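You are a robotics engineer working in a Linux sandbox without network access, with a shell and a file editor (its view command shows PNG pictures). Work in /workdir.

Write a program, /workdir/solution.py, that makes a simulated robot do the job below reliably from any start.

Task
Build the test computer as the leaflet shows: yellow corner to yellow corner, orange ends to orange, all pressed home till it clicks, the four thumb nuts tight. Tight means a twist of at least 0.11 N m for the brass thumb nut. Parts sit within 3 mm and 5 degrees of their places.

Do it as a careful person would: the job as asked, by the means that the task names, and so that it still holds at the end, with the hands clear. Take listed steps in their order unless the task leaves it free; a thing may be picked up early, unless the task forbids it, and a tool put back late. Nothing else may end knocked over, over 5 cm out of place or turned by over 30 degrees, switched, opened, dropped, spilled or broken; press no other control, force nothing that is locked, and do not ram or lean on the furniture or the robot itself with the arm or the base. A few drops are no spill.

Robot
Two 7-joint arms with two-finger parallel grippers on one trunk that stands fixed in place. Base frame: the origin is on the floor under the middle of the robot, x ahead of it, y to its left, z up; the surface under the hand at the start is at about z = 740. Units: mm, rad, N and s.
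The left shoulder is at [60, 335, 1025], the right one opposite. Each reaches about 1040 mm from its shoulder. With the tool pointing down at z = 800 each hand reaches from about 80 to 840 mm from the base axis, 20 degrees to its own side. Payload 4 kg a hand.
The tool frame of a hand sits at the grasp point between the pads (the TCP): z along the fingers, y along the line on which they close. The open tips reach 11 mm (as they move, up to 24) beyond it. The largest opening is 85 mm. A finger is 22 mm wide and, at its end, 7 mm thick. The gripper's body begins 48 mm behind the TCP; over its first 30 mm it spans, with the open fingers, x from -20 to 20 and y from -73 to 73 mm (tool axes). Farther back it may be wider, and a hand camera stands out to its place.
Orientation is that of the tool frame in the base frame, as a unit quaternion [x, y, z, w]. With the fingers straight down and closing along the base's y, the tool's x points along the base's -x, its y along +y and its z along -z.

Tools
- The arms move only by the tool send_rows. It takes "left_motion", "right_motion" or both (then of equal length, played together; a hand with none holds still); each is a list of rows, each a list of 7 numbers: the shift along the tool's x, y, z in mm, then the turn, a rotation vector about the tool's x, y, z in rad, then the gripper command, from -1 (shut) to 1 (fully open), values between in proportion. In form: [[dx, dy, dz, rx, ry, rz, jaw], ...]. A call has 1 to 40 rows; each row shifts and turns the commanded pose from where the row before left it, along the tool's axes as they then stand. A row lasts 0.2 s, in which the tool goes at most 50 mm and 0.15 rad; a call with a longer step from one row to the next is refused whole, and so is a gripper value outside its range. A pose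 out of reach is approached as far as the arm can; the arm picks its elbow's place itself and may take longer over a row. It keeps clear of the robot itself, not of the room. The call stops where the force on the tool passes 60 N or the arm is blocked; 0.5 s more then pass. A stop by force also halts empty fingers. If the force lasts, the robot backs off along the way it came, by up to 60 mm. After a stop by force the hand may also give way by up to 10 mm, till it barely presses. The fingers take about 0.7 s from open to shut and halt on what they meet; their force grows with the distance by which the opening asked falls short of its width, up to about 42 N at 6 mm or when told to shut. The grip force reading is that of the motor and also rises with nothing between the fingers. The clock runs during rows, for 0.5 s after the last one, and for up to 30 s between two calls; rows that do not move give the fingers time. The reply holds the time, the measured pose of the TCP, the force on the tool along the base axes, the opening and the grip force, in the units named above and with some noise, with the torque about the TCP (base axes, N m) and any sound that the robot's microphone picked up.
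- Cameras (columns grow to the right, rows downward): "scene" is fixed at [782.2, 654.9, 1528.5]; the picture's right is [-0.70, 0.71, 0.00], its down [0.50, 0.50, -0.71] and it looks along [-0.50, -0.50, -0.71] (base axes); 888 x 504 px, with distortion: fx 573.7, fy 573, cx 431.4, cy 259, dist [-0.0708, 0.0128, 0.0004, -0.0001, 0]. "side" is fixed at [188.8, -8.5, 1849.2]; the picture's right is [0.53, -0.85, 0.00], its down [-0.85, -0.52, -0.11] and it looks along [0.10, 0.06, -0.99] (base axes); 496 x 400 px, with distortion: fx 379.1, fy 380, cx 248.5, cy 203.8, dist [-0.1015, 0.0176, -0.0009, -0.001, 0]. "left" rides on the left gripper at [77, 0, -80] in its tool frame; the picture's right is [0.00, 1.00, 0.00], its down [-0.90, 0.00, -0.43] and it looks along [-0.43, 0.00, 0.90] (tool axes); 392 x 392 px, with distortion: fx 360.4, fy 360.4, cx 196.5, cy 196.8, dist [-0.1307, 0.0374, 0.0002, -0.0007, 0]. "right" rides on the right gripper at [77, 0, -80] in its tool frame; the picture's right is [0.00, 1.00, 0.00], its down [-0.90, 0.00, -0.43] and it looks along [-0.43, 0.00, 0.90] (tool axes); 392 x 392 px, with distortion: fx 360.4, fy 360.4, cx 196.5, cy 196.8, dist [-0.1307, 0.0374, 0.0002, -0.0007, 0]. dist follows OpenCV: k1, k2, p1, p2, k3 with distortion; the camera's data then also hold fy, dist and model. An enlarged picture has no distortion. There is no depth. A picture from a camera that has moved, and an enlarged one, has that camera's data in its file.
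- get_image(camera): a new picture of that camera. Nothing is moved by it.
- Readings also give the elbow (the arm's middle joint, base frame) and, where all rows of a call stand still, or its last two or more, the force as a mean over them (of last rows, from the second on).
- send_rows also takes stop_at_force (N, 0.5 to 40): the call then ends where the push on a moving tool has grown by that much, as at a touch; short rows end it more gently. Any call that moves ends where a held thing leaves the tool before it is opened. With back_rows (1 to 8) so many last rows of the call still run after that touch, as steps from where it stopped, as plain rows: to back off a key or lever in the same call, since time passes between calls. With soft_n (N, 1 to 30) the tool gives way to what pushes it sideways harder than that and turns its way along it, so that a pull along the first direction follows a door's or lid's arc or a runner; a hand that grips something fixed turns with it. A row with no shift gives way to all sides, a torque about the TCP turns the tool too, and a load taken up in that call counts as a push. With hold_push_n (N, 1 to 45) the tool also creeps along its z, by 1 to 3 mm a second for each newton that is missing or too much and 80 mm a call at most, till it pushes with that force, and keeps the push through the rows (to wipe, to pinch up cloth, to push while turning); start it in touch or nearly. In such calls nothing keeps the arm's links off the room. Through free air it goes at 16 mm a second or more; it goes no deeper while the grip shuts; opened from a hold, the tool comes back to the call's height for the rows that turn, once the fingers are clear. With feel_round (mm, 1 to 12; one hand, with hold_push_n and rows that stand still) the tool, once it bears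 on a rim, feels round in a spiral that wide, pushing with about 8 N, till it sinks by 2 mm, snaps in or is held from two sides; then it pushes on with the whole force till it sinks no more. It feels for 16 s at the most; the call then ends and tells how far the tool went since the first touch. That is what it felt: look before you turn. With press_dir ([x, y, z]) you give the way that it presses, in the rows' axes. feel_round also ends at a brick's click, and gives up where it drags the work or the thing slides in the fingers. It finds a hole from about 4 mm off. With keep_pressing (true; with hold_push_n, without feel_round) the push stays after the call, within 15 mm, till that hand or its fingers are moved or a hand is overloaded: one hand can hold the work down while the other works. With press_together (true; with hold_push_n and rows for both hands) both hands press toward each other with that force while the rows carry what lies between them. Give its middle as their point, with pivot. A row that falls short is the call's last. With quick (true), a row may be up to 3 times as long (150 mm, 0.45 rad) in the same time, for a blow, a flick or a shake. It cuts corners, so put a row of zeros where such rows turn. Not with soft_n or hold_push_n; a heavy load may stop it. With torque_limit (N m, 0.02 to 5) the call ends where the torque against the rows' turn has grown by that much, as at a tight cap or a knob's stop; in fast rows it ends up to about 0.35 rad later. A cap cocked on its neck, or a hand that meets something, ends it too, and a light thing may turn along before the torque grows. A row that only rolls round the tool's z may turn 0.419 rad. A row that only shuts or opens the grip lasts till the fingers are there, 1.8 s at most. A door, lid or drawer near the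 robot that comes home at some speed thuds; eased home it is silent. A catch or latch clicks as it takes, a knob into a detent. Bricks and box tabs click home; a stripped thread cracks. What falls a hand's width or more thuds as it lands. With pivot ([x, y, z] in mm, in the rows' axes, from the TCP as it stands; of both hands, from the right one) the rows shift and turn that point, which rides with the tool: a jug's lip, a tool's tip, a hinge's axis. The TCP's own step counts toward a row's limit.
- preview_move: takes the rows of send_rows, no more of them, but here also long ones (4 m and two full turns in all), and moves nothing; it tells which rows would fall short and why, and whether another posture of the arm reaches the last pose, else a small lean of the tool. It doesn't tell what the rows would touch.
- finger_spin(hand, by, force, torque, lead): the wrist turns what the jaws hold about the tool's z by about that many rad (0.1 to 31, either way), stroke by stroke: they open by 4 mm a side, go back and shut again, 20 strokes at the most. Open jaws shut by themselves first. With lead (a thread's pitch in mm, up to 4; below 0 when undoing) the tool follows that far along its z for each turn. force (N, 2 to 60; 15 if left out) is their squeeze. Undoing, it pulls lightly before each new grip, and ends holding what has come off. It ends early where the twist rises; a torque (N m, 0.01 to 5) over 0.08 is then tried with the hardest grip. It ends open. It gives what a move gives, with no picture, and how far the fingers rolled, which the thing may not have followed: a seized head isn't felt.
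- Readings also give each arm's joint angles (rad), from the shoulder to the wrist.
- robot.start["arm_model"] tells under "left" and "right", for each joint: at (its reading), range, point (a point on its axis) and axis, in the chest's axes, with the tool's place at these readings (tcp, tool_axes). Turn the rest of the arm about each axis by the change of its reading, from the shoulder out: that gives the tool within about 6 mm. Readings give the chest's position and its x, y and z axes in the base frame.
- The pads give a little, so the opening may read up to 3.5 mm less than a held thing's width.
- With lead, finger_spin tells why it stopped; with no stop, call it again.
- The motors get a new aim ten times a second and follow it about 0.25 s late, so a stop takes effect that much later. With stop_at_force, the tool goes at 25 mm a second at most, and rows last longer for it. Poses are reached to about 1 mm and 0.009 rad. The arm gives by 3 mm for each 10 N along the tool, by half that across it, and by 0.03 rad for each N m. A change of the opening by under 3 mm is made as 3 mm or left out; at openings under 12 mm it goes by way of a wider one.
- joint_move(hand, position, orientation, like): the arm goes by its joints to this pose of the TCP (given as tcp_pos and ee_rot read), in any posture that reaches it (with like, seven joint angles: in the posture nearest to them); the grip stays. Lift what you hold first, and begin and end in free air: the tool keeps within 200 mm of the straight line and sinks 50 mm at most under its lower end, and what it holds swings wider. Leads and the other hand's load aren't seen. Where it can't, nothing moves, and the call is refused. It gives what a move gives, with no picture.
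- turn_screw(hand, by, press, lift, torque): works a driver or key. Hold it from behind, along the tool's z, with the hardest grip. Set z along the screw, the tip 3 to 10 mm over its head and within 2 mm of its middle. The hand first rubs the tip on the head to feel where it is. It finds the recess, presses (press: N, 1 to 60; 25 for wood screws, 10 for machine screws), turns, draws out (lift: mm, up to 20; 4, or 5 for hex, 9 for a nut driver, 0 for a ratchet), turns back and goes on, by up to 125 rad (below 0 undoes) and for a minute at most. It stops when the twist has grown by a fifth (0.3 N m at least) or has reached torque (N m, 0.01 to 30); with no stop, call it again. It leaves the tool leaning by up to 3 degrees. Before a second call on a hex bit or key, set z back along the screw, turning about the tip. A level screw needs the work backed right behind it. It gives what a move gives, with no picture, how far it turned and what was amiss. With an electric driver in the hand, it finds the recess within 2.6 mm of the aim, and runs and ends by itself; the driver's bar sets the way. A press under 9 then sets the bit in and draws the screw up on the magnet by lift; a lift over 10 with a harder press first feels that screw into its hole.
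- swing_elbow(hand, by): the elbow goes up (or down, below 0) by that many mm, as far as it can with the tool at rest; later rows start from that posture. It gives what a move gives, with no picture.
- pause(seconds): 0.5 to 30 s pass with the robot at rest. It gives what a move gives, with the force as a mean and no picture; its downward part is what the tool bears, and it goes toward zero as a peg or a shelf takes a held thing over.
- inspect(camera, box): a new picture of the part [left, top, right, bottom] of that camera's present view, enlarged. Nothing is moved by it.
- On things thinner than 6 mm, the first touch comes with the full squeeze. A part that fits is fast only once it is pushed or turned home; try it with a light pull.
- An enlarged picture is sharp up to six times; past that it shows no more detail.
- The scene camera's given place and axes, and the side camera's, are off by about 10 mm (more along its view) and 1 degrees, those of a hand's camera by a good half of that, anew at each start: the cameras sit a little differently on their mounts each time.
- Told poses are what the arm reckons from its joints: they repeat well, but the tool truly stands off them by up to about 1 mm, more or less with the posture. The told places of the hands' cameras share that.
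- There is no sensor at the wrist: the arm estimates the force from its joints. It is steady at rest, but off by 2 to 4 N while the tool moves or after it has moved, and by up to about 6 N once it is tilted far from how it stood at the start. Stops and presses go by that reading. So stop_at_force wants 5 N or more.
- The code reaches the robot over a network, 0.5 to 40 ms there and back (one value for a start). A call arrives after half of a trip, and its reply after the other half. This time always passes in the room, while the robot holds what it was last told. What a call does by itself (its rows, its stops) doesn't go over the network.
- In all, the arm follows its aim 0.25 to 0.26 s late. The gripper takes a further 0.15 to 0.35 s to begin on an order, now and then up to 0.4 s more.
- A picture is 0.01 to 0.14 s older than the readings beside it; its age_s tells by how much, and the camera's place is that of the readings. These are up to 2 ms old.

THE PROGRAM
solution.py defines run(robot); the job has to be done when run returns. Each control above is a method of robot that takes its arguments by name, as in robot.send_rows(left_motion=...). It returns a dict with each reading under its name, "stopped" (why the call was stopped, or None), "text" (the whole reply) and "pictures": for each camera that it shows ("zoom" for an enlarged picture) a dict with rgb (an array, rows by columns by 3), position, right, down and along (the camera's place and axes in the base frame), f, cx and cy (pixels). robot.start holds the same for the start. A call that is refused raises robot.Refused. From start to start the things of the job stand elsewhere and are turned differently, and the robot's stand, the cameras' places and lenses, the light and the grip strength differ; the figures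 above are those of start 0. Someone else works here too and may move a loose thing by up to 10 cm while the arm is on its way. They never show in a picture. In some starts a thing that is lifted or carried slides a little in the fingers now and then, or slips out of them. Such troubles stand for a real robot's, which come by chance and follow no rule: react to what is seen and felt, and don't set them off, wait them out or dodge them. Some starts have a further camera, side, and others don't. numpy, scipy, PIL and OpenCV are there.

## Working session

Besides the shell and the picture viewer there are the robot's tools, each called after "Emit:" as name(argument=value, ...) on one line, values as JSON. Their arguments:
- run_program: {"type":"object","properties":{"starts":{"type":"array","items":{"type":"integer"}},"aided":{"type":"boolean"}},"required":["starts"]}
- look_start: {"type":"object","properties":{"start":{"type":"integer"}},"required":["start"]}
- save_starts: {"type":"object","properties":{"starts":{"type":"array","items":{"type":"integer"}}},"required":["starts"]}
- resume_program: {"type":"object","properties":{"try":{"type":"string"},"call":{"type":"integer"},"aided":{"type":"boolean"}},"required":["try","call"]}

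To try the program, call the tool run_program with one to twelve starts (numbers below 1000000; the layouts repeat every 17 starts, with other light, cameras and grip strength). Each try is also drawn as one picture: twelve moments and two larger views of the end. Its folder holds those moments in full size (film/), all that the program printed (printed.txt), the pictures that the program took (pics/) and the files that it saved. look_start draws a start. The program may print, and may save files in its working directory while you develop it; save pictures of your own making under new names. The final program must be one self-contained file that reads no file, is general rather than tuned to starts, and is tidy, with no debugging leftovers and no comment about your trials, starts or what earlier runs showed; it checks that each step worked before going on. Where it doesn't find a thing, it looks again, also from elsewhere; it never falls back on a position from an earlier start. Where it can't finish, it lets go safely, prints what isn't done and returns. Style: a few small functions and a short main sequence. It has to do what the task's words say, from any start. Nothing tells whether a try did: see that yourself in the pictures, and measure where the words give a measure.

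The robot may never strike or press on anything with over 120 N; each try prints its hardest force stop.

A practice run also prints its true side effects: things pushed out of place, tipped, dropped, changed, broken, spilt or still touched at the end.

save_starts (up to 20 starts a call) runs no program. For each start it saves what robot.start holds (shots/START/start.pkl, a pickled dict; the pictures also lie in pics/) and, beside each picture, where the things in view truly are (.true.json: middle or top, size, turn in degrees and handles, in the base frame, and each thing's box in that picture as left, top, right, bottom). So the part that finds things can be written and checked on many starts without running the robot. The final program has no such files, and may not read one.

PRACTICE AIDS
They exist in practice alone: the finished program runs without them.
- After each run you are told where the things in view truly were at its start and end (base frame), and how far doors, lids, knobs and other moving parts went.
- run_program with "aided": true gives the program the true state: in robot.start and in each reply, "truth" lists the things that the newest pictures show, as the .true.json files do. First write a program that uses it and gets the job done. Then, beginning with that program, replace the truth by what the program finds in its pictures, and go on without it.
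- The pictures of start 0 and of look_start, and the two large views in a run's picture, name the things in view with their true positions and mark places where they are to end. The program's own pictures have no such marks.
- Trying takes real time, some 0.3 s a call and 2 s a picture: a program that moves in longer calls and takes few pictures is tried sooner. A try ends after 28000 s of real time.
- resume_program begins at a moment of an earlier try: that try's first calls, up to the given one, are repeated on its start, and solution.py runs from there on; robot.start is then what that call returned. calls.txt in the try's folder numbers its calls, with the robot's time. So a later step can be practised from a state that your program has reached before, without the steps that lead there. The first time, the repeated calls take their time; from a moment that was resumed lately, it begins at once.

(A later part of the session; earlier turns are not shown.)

```bash
cd /workdir; cat w/src/c_vision.py w/src/d_arm.py
```

```text
# ---------------------------------------------------------------- pictures

# Ranges of hue, saturation and brightness against the picture as a whole.
COLOURS = {"red": ((-14, 9), (0.58, 1), (0.15, 9)), "orange": ((8, 32), (0.45, 1), (0.15, 9)), "gold": ((32, 64), (0.45, 1), (0.15, 9)),
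           "green": ((100, 180), (0.25, 1), (0.1, 9)), "blue": ((208, 250), (0.5, 1), (0.05, 9)), "teal": ((170, 230), (0.13, 0.5), (0.35, 9)),
           "pink": ((-35, 14), (0.2, 0.6), (0.4, 9)), "black": ((-60, 300), (0, 0.5), (0, 0.45)), "pale": ((-60, 300), (0, 0.17), (0.4, 9))}


def cast(rgb):
    """A camera's colour cast, from the greyer half of a picture."""
    tints = (rgb / (rgb.mean(axis=2, keepdims=True) + 1e-3))[(rgb.min(axis=2) > 20) & (rgb.max(axis=2) < 250)]
    spread = np.ptp(tints, axis=1)
    return np.median(tints[spread <= np.median(spread)], axis=0)


class View:
    """An enlarged picture with the true pose of its camera."""

    def __init__(self, picture, pose, white, screens=()):
        self.rgb, self.pose, self.screens = picture["rgb"] / white, pose, list(screens)
        self.f, self.centre = picture["f"], np.array([picture["cx"], picture["cy"]]) - 0.5
        self.size = np.array(self.rgb.shape[1::-1])
        self.smooth = cv2.GaussianBlur(self.rgb.astype(np.float32), (0, 0), 0.9)
        self.slopes = [cv2.Sobel(self.smooth, -1, *d, scale=1 / 8) for d in ((1, 0), (0, 1))]

    @functools.cache
    def mask(self, colour):
        hue, saturation, value = cv2.split(cv2.cvtColor(self.smooth, cv2.COLOR_RGB2HSV))
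        channels = (hue + 60) % 360 - 60, saturation, value / np.percentile(value, 70)
        return np.all([(low <= c) & (c <= high) for c, (low, high) in zip(channels, COLOURS[colour])], axis=0).astype(np.float32)

    def project(self, points):
        c = carry(inv(self.pose), points)
        return self.centre + self.f * c[..., :2] / np.maximum(c[..., 2:], 1.0)

    def inside(self, pixels, rim=3):
        return np.all((pixels > rim) & (pixels < self.size - 1 - rim), axis=-1)

    def on_level(self, pixels, z):
        """Where the rays through these pixels meet the height z."""
        flat = (np.asarray(pixels) - self.centre) / self.f
        ray = np.concatenate([flat, flat[..., :1] * 0 + 1], axis=-1) @ self.pose[:3, :3].T
        return self.pose[:3, 3] + ray * (z - self.pose[2, 3]) / ray[..., 2:]

    def shows(self, points):
        """Which points are in the picture and not behind one of the known things."""
        shown = self.inside(self.project(points))
        for solid, T in self.screens:
            back = inv(T)
            shown[shown] = ~solid.hides(carry(back, points[shown]), carry(back, self.pose[:3, 3]), 0.15)
        return shown

    def visible_edges(self, solid, T):
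        eye = carry(inv(T), self.pose[:3, 3])
        points = solid.edge_points(solid.edges, eye)
        shown = self.shows(carry(T, points))
        shown[shown] = ~solid.hides(points[shown], eye)
        return solid.edges[shown]

    def trace(self, solid, T, rows):
        """The points of these edge rows, their pixels and their normals in the picture."""
        points = carry(T, solid.edge_points(rows, carry(inv(T), self.pose[:3, 3])))
        pixels = self.project(points)
        along = unit(self.project(points + 0.1 * rows[:, 4:7] @ T[:3, :3].T) - pixels)
        return points, pixels, along[:, ::-1] * (1, -1)

    def contrast(self, pixels, normals):
        """The slope of colour across the given normals, less that along the edges."""
        gx, gy = (sample(s, pixels) for s in self.slopes)
        nx, ny = normals[..., :1], normals[..., 1:]
        across, along = (np.sqrt(((gx * a + gy * b) ** 2).sum(-1)) for a, b in ((nx, ny), (ny, -nx)))
        return np.maximum(across - along, 0)

    def nearest_edges(self, pixels, normals, reach):
        """Per pixel, how far along its normal the likeliest edge lies, and how distinct that is."""
        steps = np.arange(-int(reach) - 2, int(reach) + 3, dtype=np.float32)
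        c = self.contrast(pixels[:, None] + steps[:, None] * normals[:, None], normals[:, None])
        before, here, after = c[:, :-2], c[:, 1:-1], c[:, 2:]
        distinct = here / (here + FAINT) * ((here >= before) & (here > after))
        best = (distinct * np.exp(-(steps[1:-1] / reach) ** 2)).argmax(1)
        before, here, after, distinct = (a[np.arange(len(c)), best] for a in (before, here, after, distinct))
        return steps[1:-1][best] + np.clip((after - before) / (4 * here - 2 * before - 2 * after + 1e-6), -1, 1), distinct


FAINT = 4.0


def sample(image, pixels):
    grid = np.asarray(pixels, np.float32).reshape(len(pixels), -1, 2)
    return cv2.remap(image, grid, None, cv2.INTER_LINEAR).reshape(*pixels.shape[:-1], *image.shape[2:])


def fit(solid, T, views, reach, loose=(20, 20, 20, 30, 30, 30), slack=0.02, rounds=8, axes=np.eye(4)):
    """Pull the pose T until the solid's edges lie on those in the views; give it with the share of edges met.

    Edges are first sought within reach mm. The pose may leave T by about loose (mm and degrees, along the
    given axes), and each camera may be about slack mm beside its place.
    """
    first, offsets = T @ shift(*solid.middle), np.zeros((len(views), 2))
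    root = np.kron(np.eye(2), axes[:3, :3].T @ T[:3, :3]) / np.r_[loose[:3], np.radians(loose[3:])][:, None]
    stiff = np.eye(6 + offsets.size) / slack ** 2
    stiff[:6, :6] = root.T @ root
    met = np.zeros(2)
    for count, left in enumerate(np.linspace(1, 0, rounds)):
        if count % 4 == 0:
            edges = [view.visible_edges(solid, T) for view in views]
        centre = T @ shift(*solid.middle)
        H, g = stiff, -stiff @ np.r_[untwist(inv(first) @ centre), offsets.ravel()]
        met = np.zeros(2)
        for k, view in enumerate(views):
            if len(edges[k]) < 5:
                continue
            points, pixels, normals = view.trace(solid, T, edges[k])
            ray = carry(inv(view.pose), points)
            scale = view.f / ray[:, 2].mean()
            window = 1.5 * max(reach * scale / 1.5, 1) ** left
            miss, distinct = view.nearest_edges(pixels + offsets[k] * scale, normals, window)
            pull = np.c_[normals, -(normals * ray[:, :2]).sum(1) / ray[:, 2]] * view.f / ray[:, 2:]
            pull = pull @ view.pose[:3, :3].T @ T[:3, :3]
            J = np.zeros((len(points), len(g)))
            J[:, :6] = np.c_[pull, np.cross(carry(inv(centre), points), pull)]
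            J[:, 6 + 2 * k:8 + 2 * k] = normals * scale
            weight = distinct ** 2 / (1 + (2 * miss / window) ** 2) / (window ** 2 * 4)
            H, g = H + J.T @ (J * weight[:, None]), g + J.T @ (weight * miss)
            met += (distinct * np.exp(-(miss / max(1.5, 0.15 * scale)) ** 2)).sum(), len(points)
        step = np.linalg.solve(H, g)
        T, offsets = centre @ twist(step) @ shift(*-solid.middle), offsets + step[6:].reshape(-1, 2)
    return T, met[0] / max(met[1], 30)


def colouring(solid, T, views):
    """The share of the solid's painted faces that show their colour, for the colour that fares worst."""
    points, names = solid.patches
    counts = {name: np.ones(2) * 3 for name in solid.painted}
    for view in views:
        shown = view.shows(carry(T, points)) & ~solid.hides(points, carry(inv(T), view.pose[:3, 3]))
        x, y = view.project(carry(T, points[shown])).round().astype(int).T
        for name, count in counts.items():
            met = view.mask(name)[y, x][names[shown] == name]
            count += met.sum(), len(met)
    return min(met / seen for met, seen in counts.values())


def evidence(view, colours, size):
    """Maps, at size pixels a cell, of what speaks for an edge in each of eight directions and for each colour."""
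    kernel, maps = np.ones((int(size) // 2 * 2 + 1,) * 2, np.uint8), []
    for a in np.arange(8) * np.pi / 8:
        across, along = (np.linalg.norm(view.slopes[0] * np.cos(b) + view.slopes[1] * np.sin(b), axis=2) for b in (a, a + np.pi / 2))
        strength = np.maximum(across - 1.5 * along, 0).astype(np.float32)
        spread = cv2.GaussianBlur(cv2.dilate(strength / (strength + 2 * FAINT), kernel), (0, 0), size / 2.5)
        maps.append(spread - 0.6 * cv2.blur(spread, (int(5 * size),) * 2) - 0.1)
    for mask in map(view.mask, colours):
        reward = min(-np.log(mask.mean() + 1e-3) / 3, 1)
        maps.append(PAINT * (cv2.blur(mask, kernel.shape) * (reward + 0.5) - 0.5))
    return np.array([cv2.resize(100 * m, None, fx=1 / size, fy=1 / size, interpolation=cv2.INTER_AREA) for m in maps], np.int8)


PAINT = 0.7


def match_table(view, solid, poses, size, span):
    """For each pose, the evidence for it when it is shifted by up to span cells in the picture."""
    pad, few = 2 * span + 1, len(poses) > 99
    maps = np.pad(evidence(view, solid.painted, size), ((0, 0), (pad, pad), (pad, pad)))
    windows = np.lib.stride_tricks.sliding_window_view(maps, (pad, pad), axis=(1, 2))
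    rows = solid.edges[np.random.default_rng(0).permutation(len(solid.edges))[:240 if few else 2000]]
    patches = solid.patches[0][::4 if few else 1]
    paints = 8 + np.arange(len(solid.patches[0]))[::4 if few else 1] // 150
    table = []
    for batch in np.array_split(poses, len(poses) // 500 + 1):
        R, t = batch[:, :3, :3], batch[:, None, :3, 3]
        eyes = (view.pose[:3, 3] - t) @ R
        points = np.concatenate([solid.edge_points(rows, eyes[:, 0]), np.tile(patches, (len(batch), 1, 1))], axis=1)
        shown = ~solid.hides(points, eyes)
        points = points @ R.transpose(0, 2, 1) + t
        shown[shown] = view.shows(points[shown])
        pixels = view.project(points)
        along = view.project(points[:, :len(rows)] + 0.1 * rows[:, 4:7] @ R.transpose(0, 2, 1)) - pixels[:, :len(rows)]
        kinds = np.c_[np.round(np.arctan2(along[..., 0], -along[..., 1]) * 8 / np.pi).astype(int) % 8, np.tile(paints, (len(batch), 1))]
        x, y = np.moveaxis(((pixels + 0.5) / size).astype(int) + span + 1, -1, 0)
        table += [windows[kinds[i, k], y[i, k], x[i, k]].sum(0, np.float32) for i, k in enumerate(shown)]
    return np.array(table) / (100 * len(rows))


def search(solid, poses, views, reach, cell, best=8):
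    """The poses, shifted by up to reach (mm in x, y, z), that match the views best; with their scores."""
    poses = np.array(poses)
    moves = np.array(list(itertools.product(*[cell * np.arange(-(r // cell), r // cell + 1) for r in reach])))
    middle, scores = np.mean([carry(T, solid.middle) for T in poses], axis=0), 0
    for view in views:
        size = cell * view.f / carry(inv(view.pose), middle)[2]
        cells = np.round((view.project(middle + moves) - view.project(middle)) / size).astype(int)
        span = np.abs(cells).max()
        scores = scores + match_table(view, solid, poses, size, span)[:, cells[:, 1] + span, cells[:, 0] + span] / len(views)
    return [(shift(*moves[scores[i].argmax()]) @ poses[i], scores[i].max()) for i in np.argsort(-scores.max(1))[:best]]


@functools.cache
def attitudes(rolls):
    """Turns that point z everywhere, each rolled about z through so many degrees."""
    tilts = np.degrees(np.arccos(np.linspace(1, -1, 170)))
    return np.array([turn("z", 137.5 * k) @ turn("y", tilt) @ turn("z", roll) for k, tilt in enumerate(tilts) for roll in range(0, rolls, 15)])


def recognise(part, views, point):
    """The pose, however it is turned, that suits the views best with the part's first colour near the point."""
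    solid = part.solid
    cell, anchor = solid.radius / 9, solid.patches[0][:150].mean(0)
    poses = shift(*point) @ attitudes(360 // len(part.turns)) @ shift(*-anchor)
    guesses = []
    for T, _ in search(solid, poses, views, (5 + 4 * cell,) * 3, cell, 60):
        if len(guesses) < 10 and all(apart(T, other @ turn("z", degrees))[1] > 22 for other in guesses for degrees in part.turns):
            guesses.append(T)
    fits = [fit(solid, T, views, 1.5 * cell, slack=0.6, rounds=12) for T in guesses]
    T = max(fits, key=lambda found: found[1] * (0.3 + colouring(solid, found[0], views)))[0]
    T, score = fit(solid, T, views, cell / 2, slack=0.6, rounds=12)
    return T, score, colouring(solid, T, views)


# ---------------------------------------------------------------- one arm with its gripper and camera

class Linkage:
    """The kinematics of one arm, in the base frame."""

    def __init__(self, start, side):
        model, chest = start["arm_model"][side], np.array(start["chest position"])
        self.zero, self.limits = np.array(model["at"]), np.array(model["range"])
        self.points, self.axes = np.array(model["point"]) + chest, unit(np.array(model["axis"]))
        self.tool = shift(*(chest + model["tcp"]))
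        self.tool[:3, :3] = np.array(model["tool_axes"]).T
        self.shoulder = self.points[1]

    def forward(self, q):
        """The tool's pose, and a point and the direction of each joint's axis."""
        turns = Rotation.from_rotvec(self.axes * (q - self.zero)[:, None]).as_matrix()
        R, t, points, axes = np.eye(3), np.zeros(3), np.zeros((7, 3)), np.zeros((7, 3))
        for i in range(7):
            points[i], axes[i] = R @ self.points[i] + t, R @ self.axes[i]
            R = R @ turns[i]
            t = points[i] - R @ self.points[i]
        T = shift(*t)
        T[:3, :3] = R
        return T @ self.tool, points, axes

    def solve(self, T):
        """Joint angles with the elbow up that reach T well inside their ranges, or None."""
        wrist = carry(T, (0, 0, -310)) - self.shoulder
        length = np.linalg.norm(wrist)
        if not 255 < length < 722:
            return None
        bend = np.arccos((length ** 2 - 421 ** 2 - 314 ** 2) / (2 * 421 * 314))
        lean = np.arccos(wrist[2] / length) - np.arcsin(314 * np.sin(bend) / length)
        q = np.array([np.arctan2(wrist[1], wrist[0]) * self.axes[0, 2], lean, 0, bend, 0, np.pi - lean - bend, 0])
        for _ in range(25):
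            now, points, axes = self.forward(q)
            error = np.r_[(T[:3, 3] - now[:3, 3]) / 300, untwist(T @ inv(now))[3:]]
            if np.abs(error).max() < 1e-3:
                q = (q + np.pi) % (2 * np.pi) - np.pi
                if q[5] < 0:
                    q[4:] = (q[4:] * (1, -1, 1) + (2 * np.pi, np.pi, 2 * np.pi)) % (2 * np.pi) - np.pi
                room = np.minimum(q - self.limits[:, 0], self.limits[:, 1] - q)
                return q if np.all(room > (0.3, 0.2, 0, 0.04, 0.3, 0.1, 0.25)) and q[5] > 0.3 else None
            J = np.delete(np.c_[np.cross(axes, now[:3, 3] - points) / 300, axes], 2, axis=0)
            step = np.linalg.solve(J @ J.T + 1e-3 * np.eye(6), J @ error)
            q += np.insert(step / max(1, np.abs(step).max()), 2, 0)
        return None

    def limbs(self, q):
        """The upper arm and the forearm as boxes."""
        _, points, axes = self.forward(q)
        rows = []
        for A, B, hinge in ((points[1], points[3], axes[1]), (points[3], points[5], axes[3])):
            along = unit(B - A)
            across = unit(np.cross(along, hinge))
            rows.append(np.r_[(A + B) / 2, 48, 68, np.linalg.norm(B - A) / 2 + 45, across, np.cross(along, across), along])
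        return np.array(rows)

    def raised(self, T, height):
        """The pose that much higher, drawn in as far as the arm's length asks."""
        wrist = carry(T, (0, 0, -310)) + (0, 0, height) - self.shoulder
        excess = np.linalg.norm(wrist[:2]) - np.sqrt(max(715 ** 2 - wrist[2] ** 2, 0))
        return shift(*-unit(wrist[:2]) * np.clip(excess, 0, height), height) @ T

    def sweep(self, A, qa, B, qb):
        """Tool poses with their joint angles from A to B, along a straight line in joint angles."""
        fine = [self.forward(qa + (qb - qa) * s)[0] for s in np.linspace(0, 1, 9)]
        n = int(max(max(d / 45, a / 7.8) for d, a in map(apart, fine, fine[1:])) * 8) + 1
        first, last = untwist(inv(fine[0]) @ A), untwist(inv(fine[-1]) @ B)
        return [(self.forward(qa + (qb - qa) * s)[0] @ twist(first + (last - first) * s), qa + (qb - qa) * s) for s in np.linspace(0, 1, n + 1)[1:]]


MOUNT = shift(77, 0, -80) @ turn("y", -25.45) @ turn("z", 90)


class Link:
    """The robot with its latest readings."""

    def __init__(self, robot):
        self.robot, self.readings, self.clicks = robot, robot.start, 0

    def act(self, control, **arguments):
        try:
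            self.readings = getattr(self.robot, control)(**arguments)
        except self.robot.Refused as refusal:
            raise Trouble(f"{control} was refused: {refusal}")
        self.clicks += len(re.findall("snap|click", str(self.readings.get("heard"))))
        return self.readings


class Hand:
    def __init__(self, link, side):
        self.link, self.side = link, side
        self.arm = Linkage(link.readings, side)
        self.lens = link.readings["pictures"][side]
        self.mount, self.white, self.opening = MOUNT, cast(self.lens["rgb"]), 85.0
        self.part = self.grip = self.held = None

    def read(self, name):
        return np.array(self.link.readings[f"{self.side}_{name}"], float)

    def tool(self):
        T = shift(*self.read("tcp_pos"))
        T[:3, :3] = Rotation.from_quat(self.read("ee_rot")).as_matrix()
        return T

    def send(self, steps, **options):
        rows = [[*map(float, step), self.opening / 42.5 - 1] for step in steps]
        return self.link.act("send_rows", **{f"{self.side}_motion": rows}, **options)

    def follow(self, poses, stride=48, rest=1, **options):
        """Move through the poses; gives the last reply."""
        poses, steps = [self.tool(), *poses], []
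        for A, B in zip(poses, poses[1:]):
            v = untwist(inv(A) @ B)
            n = int(np.ceil(max(np.linalg.norm(v[:3]) / stride, np.linalg.norm(v[3:]) / 0.145) - 1e-4))
            steps += [np.r_[v[:3] / n @ twist(v * i / n)[:3, :3], v[3:] / n] for i in range(n)]
        steps += [np.zeros(6)] * max(rest, not steps)
        for i in range(0, len(steps), 40):
            reply = self.send(steps[i:i + 40], **options)
            if reply["stopped"]:
                break
        return reply

    def settle(self, T):
        """Go to T in a straight line and take out what is left of the error."""
        for _ in range(3):
            self.follow([T], stride=12)
            distance, angle = apart(self.tool(), T)
            if distance < 0.35 and angle < 0.3:
                break

    def feel(self, T, force, stride=1.2):
        """Creep toward T till the push has grown by force; tells whether it did."""
        return bool(self.follow([T], stride, rest=0, stop_at_force=force)["stopped"])

    def resting_place(self):
        return self.arm.forward(np.array([-0.4, 0.05, 0, 1.65, 0, 1.44, np.clip(self.read("joint angles")[6], -2.5, 2.5)]))[0]

    def cross(self, poses):
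        """Follow a long way in stages, raising the elbow wherever it has sunk."""
        for stage in np.array_split(poses, len(poses) // 22 + 1) if poses else ():
            if len(poses) > 6 and abs(self.read("joint angles")[2]) > 0.5:
                self.link.act("swing_elbow", hand=self.side, by=300)
            if self.follow(stage)["stopped"]:
                return

    def load(self, with_part=True):
        """The solids that ride with the tool, with their poses in its frame."""
        width = round(float(self.read("width")))
        return [(fingers(width, width), np.eye(4)), (WRIST, np.eye(4))] + ([(self.part.solid, self.held)] if self.part and with_part else [])

    def boxes(self):
        return np.vstack([self.arm.limbs(self.read("joint angles")), *(solid.at(self.tool() @ T) for solid, T in self.load())])

    def set_jaws(self, opening):
        if opening != self.opening:
            self.opening = float(opening)
            self.send([np.zeros(6)])

    def look(self, point, radius, screens=()):
        """An enlarged picture of a ball round the point."""
        ray = carry(inv(self.tool() @ self.mount), point)
        flat, (k1, k2) = ray[:2] / ray[2], self.lens["dist"][:2]
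        square = min(flat @ flat, 1.0)
        centre = self.lens["f"] * flat * (1 + k1 * square + k2 * square ** 2) + (self.lens["cx"], self.lens["cy"])
        size = np.array(self.lens["rgb"].shape[1::-1])
        half = np.clip(self.lens["f"] * radius / ray[2], 32, size.min() / 2)
        centre = np.clip(centre, half, size - half)
        window = [int(round(v)) for v in (*(centre - half), *(centre + half))]
        picture = self.link.robot.inspect(camera=self.side, box=window)["pictures"]["zoom"]
        T = shift(*self.read("tcp_pos"))
        T[:3, :3] = Rotation.from_matrix(np.c_[picture["right"], picture["down"], picture["along"]] @ MOUNT[:3, :3].T).as_matrix()
        view = View(picture, T @ self.mount, self.white, screens)
        view.tool = T
        return view


def viewpoint(point, distance, bearing, slant):
    """The tool pose from which the camera sees the point, looking toward bearing at slant degrees from plumb."""
    return shift(*point) @ turn("z", bearing) @ turn("y", -slant) @ DOWN @ turn("z", 90) @ shift(z=-distance) @ inv(MOUNT)
```

```bash
cd /workdir; cat w/src/e_bench.py w/src/f_find.py w/src/g_plan.py w/src/h_skills.py
```

```text
# ---------------------------------------------------------------- the bench and the ways across it

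class Bench:
    """What is known so far: the frame of the seated board, the parts and the hands."""

    def __init__(self, robot):
        self.link = Link(robot)
        self.hands = [Hand(self.link, side) for side in ("left", "right")]
        self.parts, self.frame = kit_parts(), None
        self.board, self.active = self.parts[0], None

    def other(self, hand):
        return self.hands[hand is self.hands[0]]

    def things(self, *without):
        """Solids with their poses: the furnishings and the parts that lie or sit somewhere."""
        known = [(TRUNK, np.eye(4))] + [(p.solid, p.pose) for p in self.parts if p.pose is not None and p not in without]
        if self.frame is None:
            return known + [(UNSEEN, np.eye(4))]
        return known + [(s, self.frame) for s in (PLATE, HOLDERS, FLOORING, FURNITURE)] + [(LEAFLET, self.frame @ LEAFLET_PLACE)]

    def obstacles(self, *without):
        return np.vstack([solid.at(T) for solid, T in self.things(*without)])

    def goal(self, part, degrees=0):
        return (self.board.pose if self.board.seated else self.frame) @ part.seat @ turn("z", degrees)

    def screens(self, hand, point, radius, *without):
        """The pieces of known things that may hide a ball round the point from the hand's camera."""
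        eye, near = (hand.tool() @ hand.mount)[:3, 3], []
        carried = [(solid, h.tool() @ T) for h in self.hands for solid, T in h.load(h.part not in without)]
        for solid, T in self.things(*without) + carried:
            start, end = carry(inv(T), [eye, point])
            line = np.linspace(start, end, 12)[:, None]
            away = np.linalg.norm(np.maximum(np.abs(line - solid.pieces[:, :3]) - solid.pieces[:, 3:6], 0), axis=2)
            close = (away < np.linspace(10, radius + 10, 12)[:, None]).any(0)
            if close.any() and solid not in (FLOORING, FURNITURE, UNSEEN, WRIST, *without):
                near.append((Solid(solid.pieces[close]), T))
        return near

    def look(self, hand, point, radius, *without):
        return hand.look(point, radius, self.screens(hand, point, radius * 1.4, *without))


def room(hand, T, obstacles, load, q=None, own=3):
    """The least gap round the load and the arm with the tool at T; below zero if out of reach."""
    gap = min(gaps(solid.at(T @ place), obstacles).min() - 6 * (solid is WRIST) for solid, place in load)
    if gap > -1:
        q = hand.arm.solve(T) if q is None else q
        gap = -99 if q is None else min(gap, gaps(hand.arm.limbs(q), obstacles[own:]).min() - 10)
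    return gap


def line(A, B, step=15):
    v = untwist(inv(A) @ B)
    return [A @ twist(v * s) for s in np.linspace(0, 1, int(max(np.linalg.norm(v[:3]), 150 * np.linalg.norm(v[3:])) / step) + 2)[1:]]


def route(bench, hand, T):
    """Tool poses that lead to T, up and over whatever is in between; None if there is no such way."""
    start, load, q, obstacles = hand.tool(), hand.load(), hand.read("joint angles"), bench.obstacles()
    other, ends = bench.other(hand).boxes(), ((start, q), (T, hand.arm.solve(T)))
    tight = [min(room(hand, P, obstacles, load, angles), 10) - 1 for P, angles in ends]
    parted = min(25, *(room(hand, P, other, load, angles, 0) - 1 for P, angles in ends))

    def free(P, angles, need=None):
        need = need or min(20, *(gap + max(apart(P, end)[0] - 15, 0) / 8 for gap, end in zip(tight, (start, T))))
        return room(hand, P, obstacles, load, angles) > need and room(hand, P, other, load, angles, 0) > parted

    for level in min(start[2, 3], T[2, 3]) + np.arange(0, 360, 20):
        A, B = (hand.arm.raised(P, max(level - P[2, 3], 0)) for P in (start, T))
        qa, qb = q if level <= start[2, 3] else hand.arm.solve(A), hand.arm.solve(B)
        if qa is not None and qb is not None:
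            across = hand.arm.sweep(A, qa, B, qb)
            plumb = [(P, qa, min(tight[0], 2.5)) for P in line(start, A)] + [(P, qb, min(tight[1], 2.5)) for P in line(B, T)]
            if all(free(*step) for step in across + plumb):
                return [A, *(P for P, _ in across), T]
    return None


def park(bench, hand):
    if apart(hand.tool(), hand.resting_place())[0] > 20:
        hand.cross(route(bench, hand, hand.resting_place()) or [])


def travel(bench, hand, T):
    """Bring the tool to T through free air, with the other arm out of the way unless it holds something."""
    if hand.arm.solve(T) is None:
        raise Trouble(f"out of the {hand.side} arm's reach")
    bench.active = hand
    if not bench.other(hand).part:
        park(bench, bench.other(hand))
    for _ in range(3):
        way = route(bench, hand, T)
        if way is None:
            raise Trouble(f"no free way for the {hand.side} arm")
        hand.cross(way)
        distance, angle = apart(hand.tool(), T)
        if distance < 3 and angle < 2:
            return
    raise Trouble(f"the {hand.side} arm did not arrive")


# ---------------------------------------------------------------- finding things

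def calibrate(bench, hand):
    """Learn how the camera sits on the gripper from the look of its own open fingers."""
    hand.opening = 85
    hand.follow([])
    views = [hand.look(carry(hand.tool(), (4, side * 45, -6)), 26) for side in (-1, 1)]
    for view in views:
        view.pose = np.eye(4)
    found = [(inv(MOUNT) @ PAD_AXES, 0)]
    for depth, reach, cell in ((24, 12, 0.8), (4, 2, 0.4)):
        poses = [shift(z=d) @ found[0][0] for d in np.linspace(-depth, depth, 25)]
        found = search(OPEN_PADS, poses, views, (reach, reach, 0), cell, 3)
    T, score = max((fit(OPEN_PADS, T, views, 1, (10, 10, 10, 2, 2, 2), 0.001, 16) for T, _ in found), key=lambda r: r[1])
    hand.mount = PAD_AXES @ inv(T)
    return score


def visit(bench, point, distance, bearings=ROUND, slants=(30, 15, 45), without=(), hands=None):
    """Take a camera to a free viewpoint with the point in sight; gives that hand and the bearing it looks toward."""
    obstacles, options = bench.obstacles(), []
    for hand, (rank, slant), bearing in itertools.product(hands or bench.hands, enumerate(slants), bearings):
        T = viewpoint(point, distance, bearing, slant)
        q = None if hand.part else hand.arm.solve(T)
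        if q is not None:
            options.append((rank + np.abs(q - hand.read("joint angles")).max() + (hand is not bench.active), hand, bearing, T, q))
    for _, hand, bearing, T, q in sorted(options, key=lambda option: option[0]):
        eye = (T @ hand.mount)[:3, 3]
        hidden = any(solid.hides(*carry(inv(P), [[point + 12 * unit(eye - point)], [eye]]), 2)[0] for solid, P in bench.things(*without) if solid is not UNSEEN)
        if not hidden and room(hand, T, obstacles, hand.load(), q) > 12:
            with contextlib.suppress(Trouble):
                travel(bench, hand, T)
                hand.follow([])
                return hand, bearing
    raise Trouble("no free viewpoint")


def refit(bench, hand, solid, T, loose, reach=1.5, without=(), axes=np.eye(4), focus=None):
    """Look at a solid that is within reach mm of T; gives its fitted pose and the score of the fit."""
    point, radius = focus or (carry(T, solid.middle), solid.radius + reach + 3)
    view = bench.look(hand, point, radius, *without)
    if reach > 2:
        T = search(solid, [T], [view], (reach, reach, 0), max(reach / 8, 0.4), 1)[0][0]
    return fit(solid, T, [view], min(reach, 2), loose, rounds=12, axes=axes)


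# ---------------------------------------------------------------- choosing grips

def access(hand, pose, grip, obstacles):
    """The opening with which the hand can take or leave a part at that pose, and what the tightness costs."""
    T = pose @ grip.pose
    if room(hand, T, obstacles, [(fingers(grip.width, grip.width), np.eye(4)), (WRIST, np.eye(4))]) < 0.5:
        return None
    q = hand.arm.solve(T)
    if hand.arm.solve(shift(z=40) @ T) is None or hand.arm.solve(T @ shift(z=-40)) is None:
        return None
    best, hidden = None, min(gaps(SIGHT.at(T @ shift(z=-back) @ SIGHT_PLACE), obstacles)[0] for back in (5, 25)) < 0
    for play in (7, 4.5, 3, 2):
        opening = min(grip.width + 2 * play, 85)
        load = [(fingers(grip.width, opening), np.eye(4)), (WRIST, np.eye(4))]
        gap = min(room(hand, T @ shift(z=-back), obstacles, load, q) for back in (0, 20, 45))
        cost = 3 * hidden + 3 / max(gap, 0.01) + 12 / max(opening - grip.width, 0.1)
        if gap > 0.5 and (best is None or cost < best[1]):
            best = opening, cost
    return best


def slant(T):
    return np.degrees(np.arccos(np.clip(-T[2, 2], -1, 1)))


def choose(bench, part, hands=None):
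    obstacles, known, best = bench.obstacles(part), {}, (np.inf,)

    def reach(hand, pose, grip):
        key = hand.side, grip.width, *np.round(pose @ grip.pose, 2).ravel()
        if key not in known:
            known[key] = access(hand, pose, grip, obstacles)
        return known[key]

    options = [(grip.cost + (slant(part.pose @ grip.pose) / 40) ** 2 + (slant(goal @ grip.pose) / 20) ** 2, grip, degrees, goal)
               for grip in part.grips for degrees in part.turns for goal in [bench.goal(part, degrees)]]
    for cost, grip, degrees, goal in sorted(options, key=lambda o: o[0]):
        if cost + 2 > best[0] or cost > 30:
            break
        for hand in hands or bench.hands:
            take = reach(hand, part.pose, grip)
            leave = take and reach(hand, goal, grip)
            if leave:
                q = [hand.read("joint angles"), hand.arm.solve(part.pose @ grip.pose), hand.arm.solve(goal @ grip.pose)]
                total = cost + take[1] + leave[1] + np.abs(np.diff(q, axis=0)).max(1).sum() / 6
                if total < best[0]:
                    best = total, hand, grip, take[0], degrees, leave[0]
    return best


# ---------------------------------------------------------------- taking, fitting and tightening

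RESTING, FIXED = (5, 5, 0.05, 1, 1, 5), (1, 1, 0.1, 0.1, 0.1, 0.2)


def take(bench, hand, part, grip, opening):
    travel(bench, hand, part.pose @ grip.pose @ shift(z=-50))
    hand.set_jaws(opening)
    part.pose, score = refit(bench, hand, part.solid, part.pose, RESTING, 5, [part])
    T = part.pose @ grip.pose
    hand.settle(T @ shift(z=-grip.depth))
    if hand.feel(T, 9, 3):
        raise Trouble(f"the fingers met something at the {part.name}")
    hand.set_jaws(0)
    if not -4 < hand.read("width") - grip.width < 3:
        raise Trouble(f"the fingers missed the {part.name}")
    hand.part, hand.grip, hand.held, part.pose = part, grip, inv(grip.pose), None
    hand.held[[0, 2], 3] += (inv(hand.tool()) @ T)[[0, 2], 3]
    hand.follow([shift(z=part.travel + 4) @ T], stride=6, rest=0)
    hand.follow([shift(z=part.travel + 40) @ T], stride=24)


def check_hold(bench, hand):
    part, tool = hand.part, hand.tool()
    T, score = refit(bench, hand, part.solid, tool @ hand.held, (2, 0.5, 0.05, 1, 2, 0.5), 2, [part], tool)
    hand.held = inv(tool) @ T


def aim(bench, hand, degrees):
    """Hover over the held part's place and find that place anew; gives the tool's pose for it."""
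    part = hand.part
    travel(bench, hand, shift(z=part.travel + 18) @ bench.goal(part, degrees) @ inv(hand.held))
    hand.follow([])
    check_hold(bench, hand)
    goal = bench.goal(part, degrees)
    if part.solid is NUT:
        goal, score = refit(bench, hand, STUD, goal, (2, 2, 0.05, 0.1, 0.1, 0.1), 2.5, [bench.board, PLATE])
    elif part is not bench.board:
        bench.board.pose, score = refit(bench, hand, BOARD, bench.board.pose, FIXED, 1.5, [bench.board], focus=(goal[:3, 3], 60))
        goal = bench.goal(part, degrees)
    return goal @ inv(hand.held)


def let_go(bench, hand, opening):
    part, tool = hand.part, hand.tool()
    part.pose, hand.part = tool @ hand.held, None
    hand.set_jaws(opening)
    hand.follow([tool @ shift(z=-12)], stride=6, rest=0)
    hand.follow([tool @ shift(z=-50)], stride=20, rest=2)


def free_swing(hand, pose, obstacles):
    """The longest run of upright grips that the hand can roll through clockwise round a nut."""
    load = [(fingers(14, 24), np.eye(4)), (WRIST, np.eye(4))]
    poses = [pose @ turn("z", -a) @ shift(z=9.2 + tip_reach(16)) @ DOWN for a in range(0, 360, 8)]
    free = [room(hand, T, obstacles, load) > 2 for T in poses]
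    runs = [[T for _, T in run] for ok, run in itertools.groupby(zip(free * 2, poses * 2), key=lambda pair: pair[0]) if ok]
    return max(runs, key=len, default=[])[:30]


def run_down(hand, stroke, total):
    """Roll a nut on in strokes, with a grip so light that it slips once the nut bears."""
    n, rows = int(stroke / 0.41) + 1, []
    for opening, sign in ((13.5, 1), (24, -1)):
        rows += [[0, 0, 0, 0, 0, sign * stroke / n * (i > 0), opening / 42.5 - 1] for i in range(n + 1)]
    strokes, batch = int(total / stroke) + 1, 40 // len(rows)
    for done in range(0, strokes, batch):
        if hand.link.act("send_rows", **{f"{hand.side}_motion": rows * min(batch, strokes - done)})["stopped"]:
            raise Trouble("the hand was stopped while it turned a nut")


def tighten(bench, hand, nut):
    pose = shift(*nut.pose[:2, 3], bench.goal(nut)[2, 3])
    swing = free_swing(hand, pose, bench.obstacles(nut))
    travel(bench, hand, shift(z=30) @ swing[0])
    hand.set_jaws(24)
    nut.pose, score = refit(bench, hand, NUT, nut.pose, (2, 2, 0.05, 0.1, 0.1, 0.1), 3, [nut])
    start, stroke = shift(*(nut.pose - pose)[:2, 3]) @ swing[0], np.radians(8 * (len(swing) - 1))
    for total in (44, 8, 8, 16):
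        hand.settle(start)
        run_down(hand, stroke, total)
        hand.settle(start)
        stopped = bench.link.act("finger_spin", hand=hand.side, by=min(stroke, 1.2), force=20, torque=0.16, lead=0.7)["stopped"]
        hand.set_jaws(25)
        if stopped:
            break
    hand.follow([shift(z=30) @ hand.tool()], stride=15, rest=2)
```

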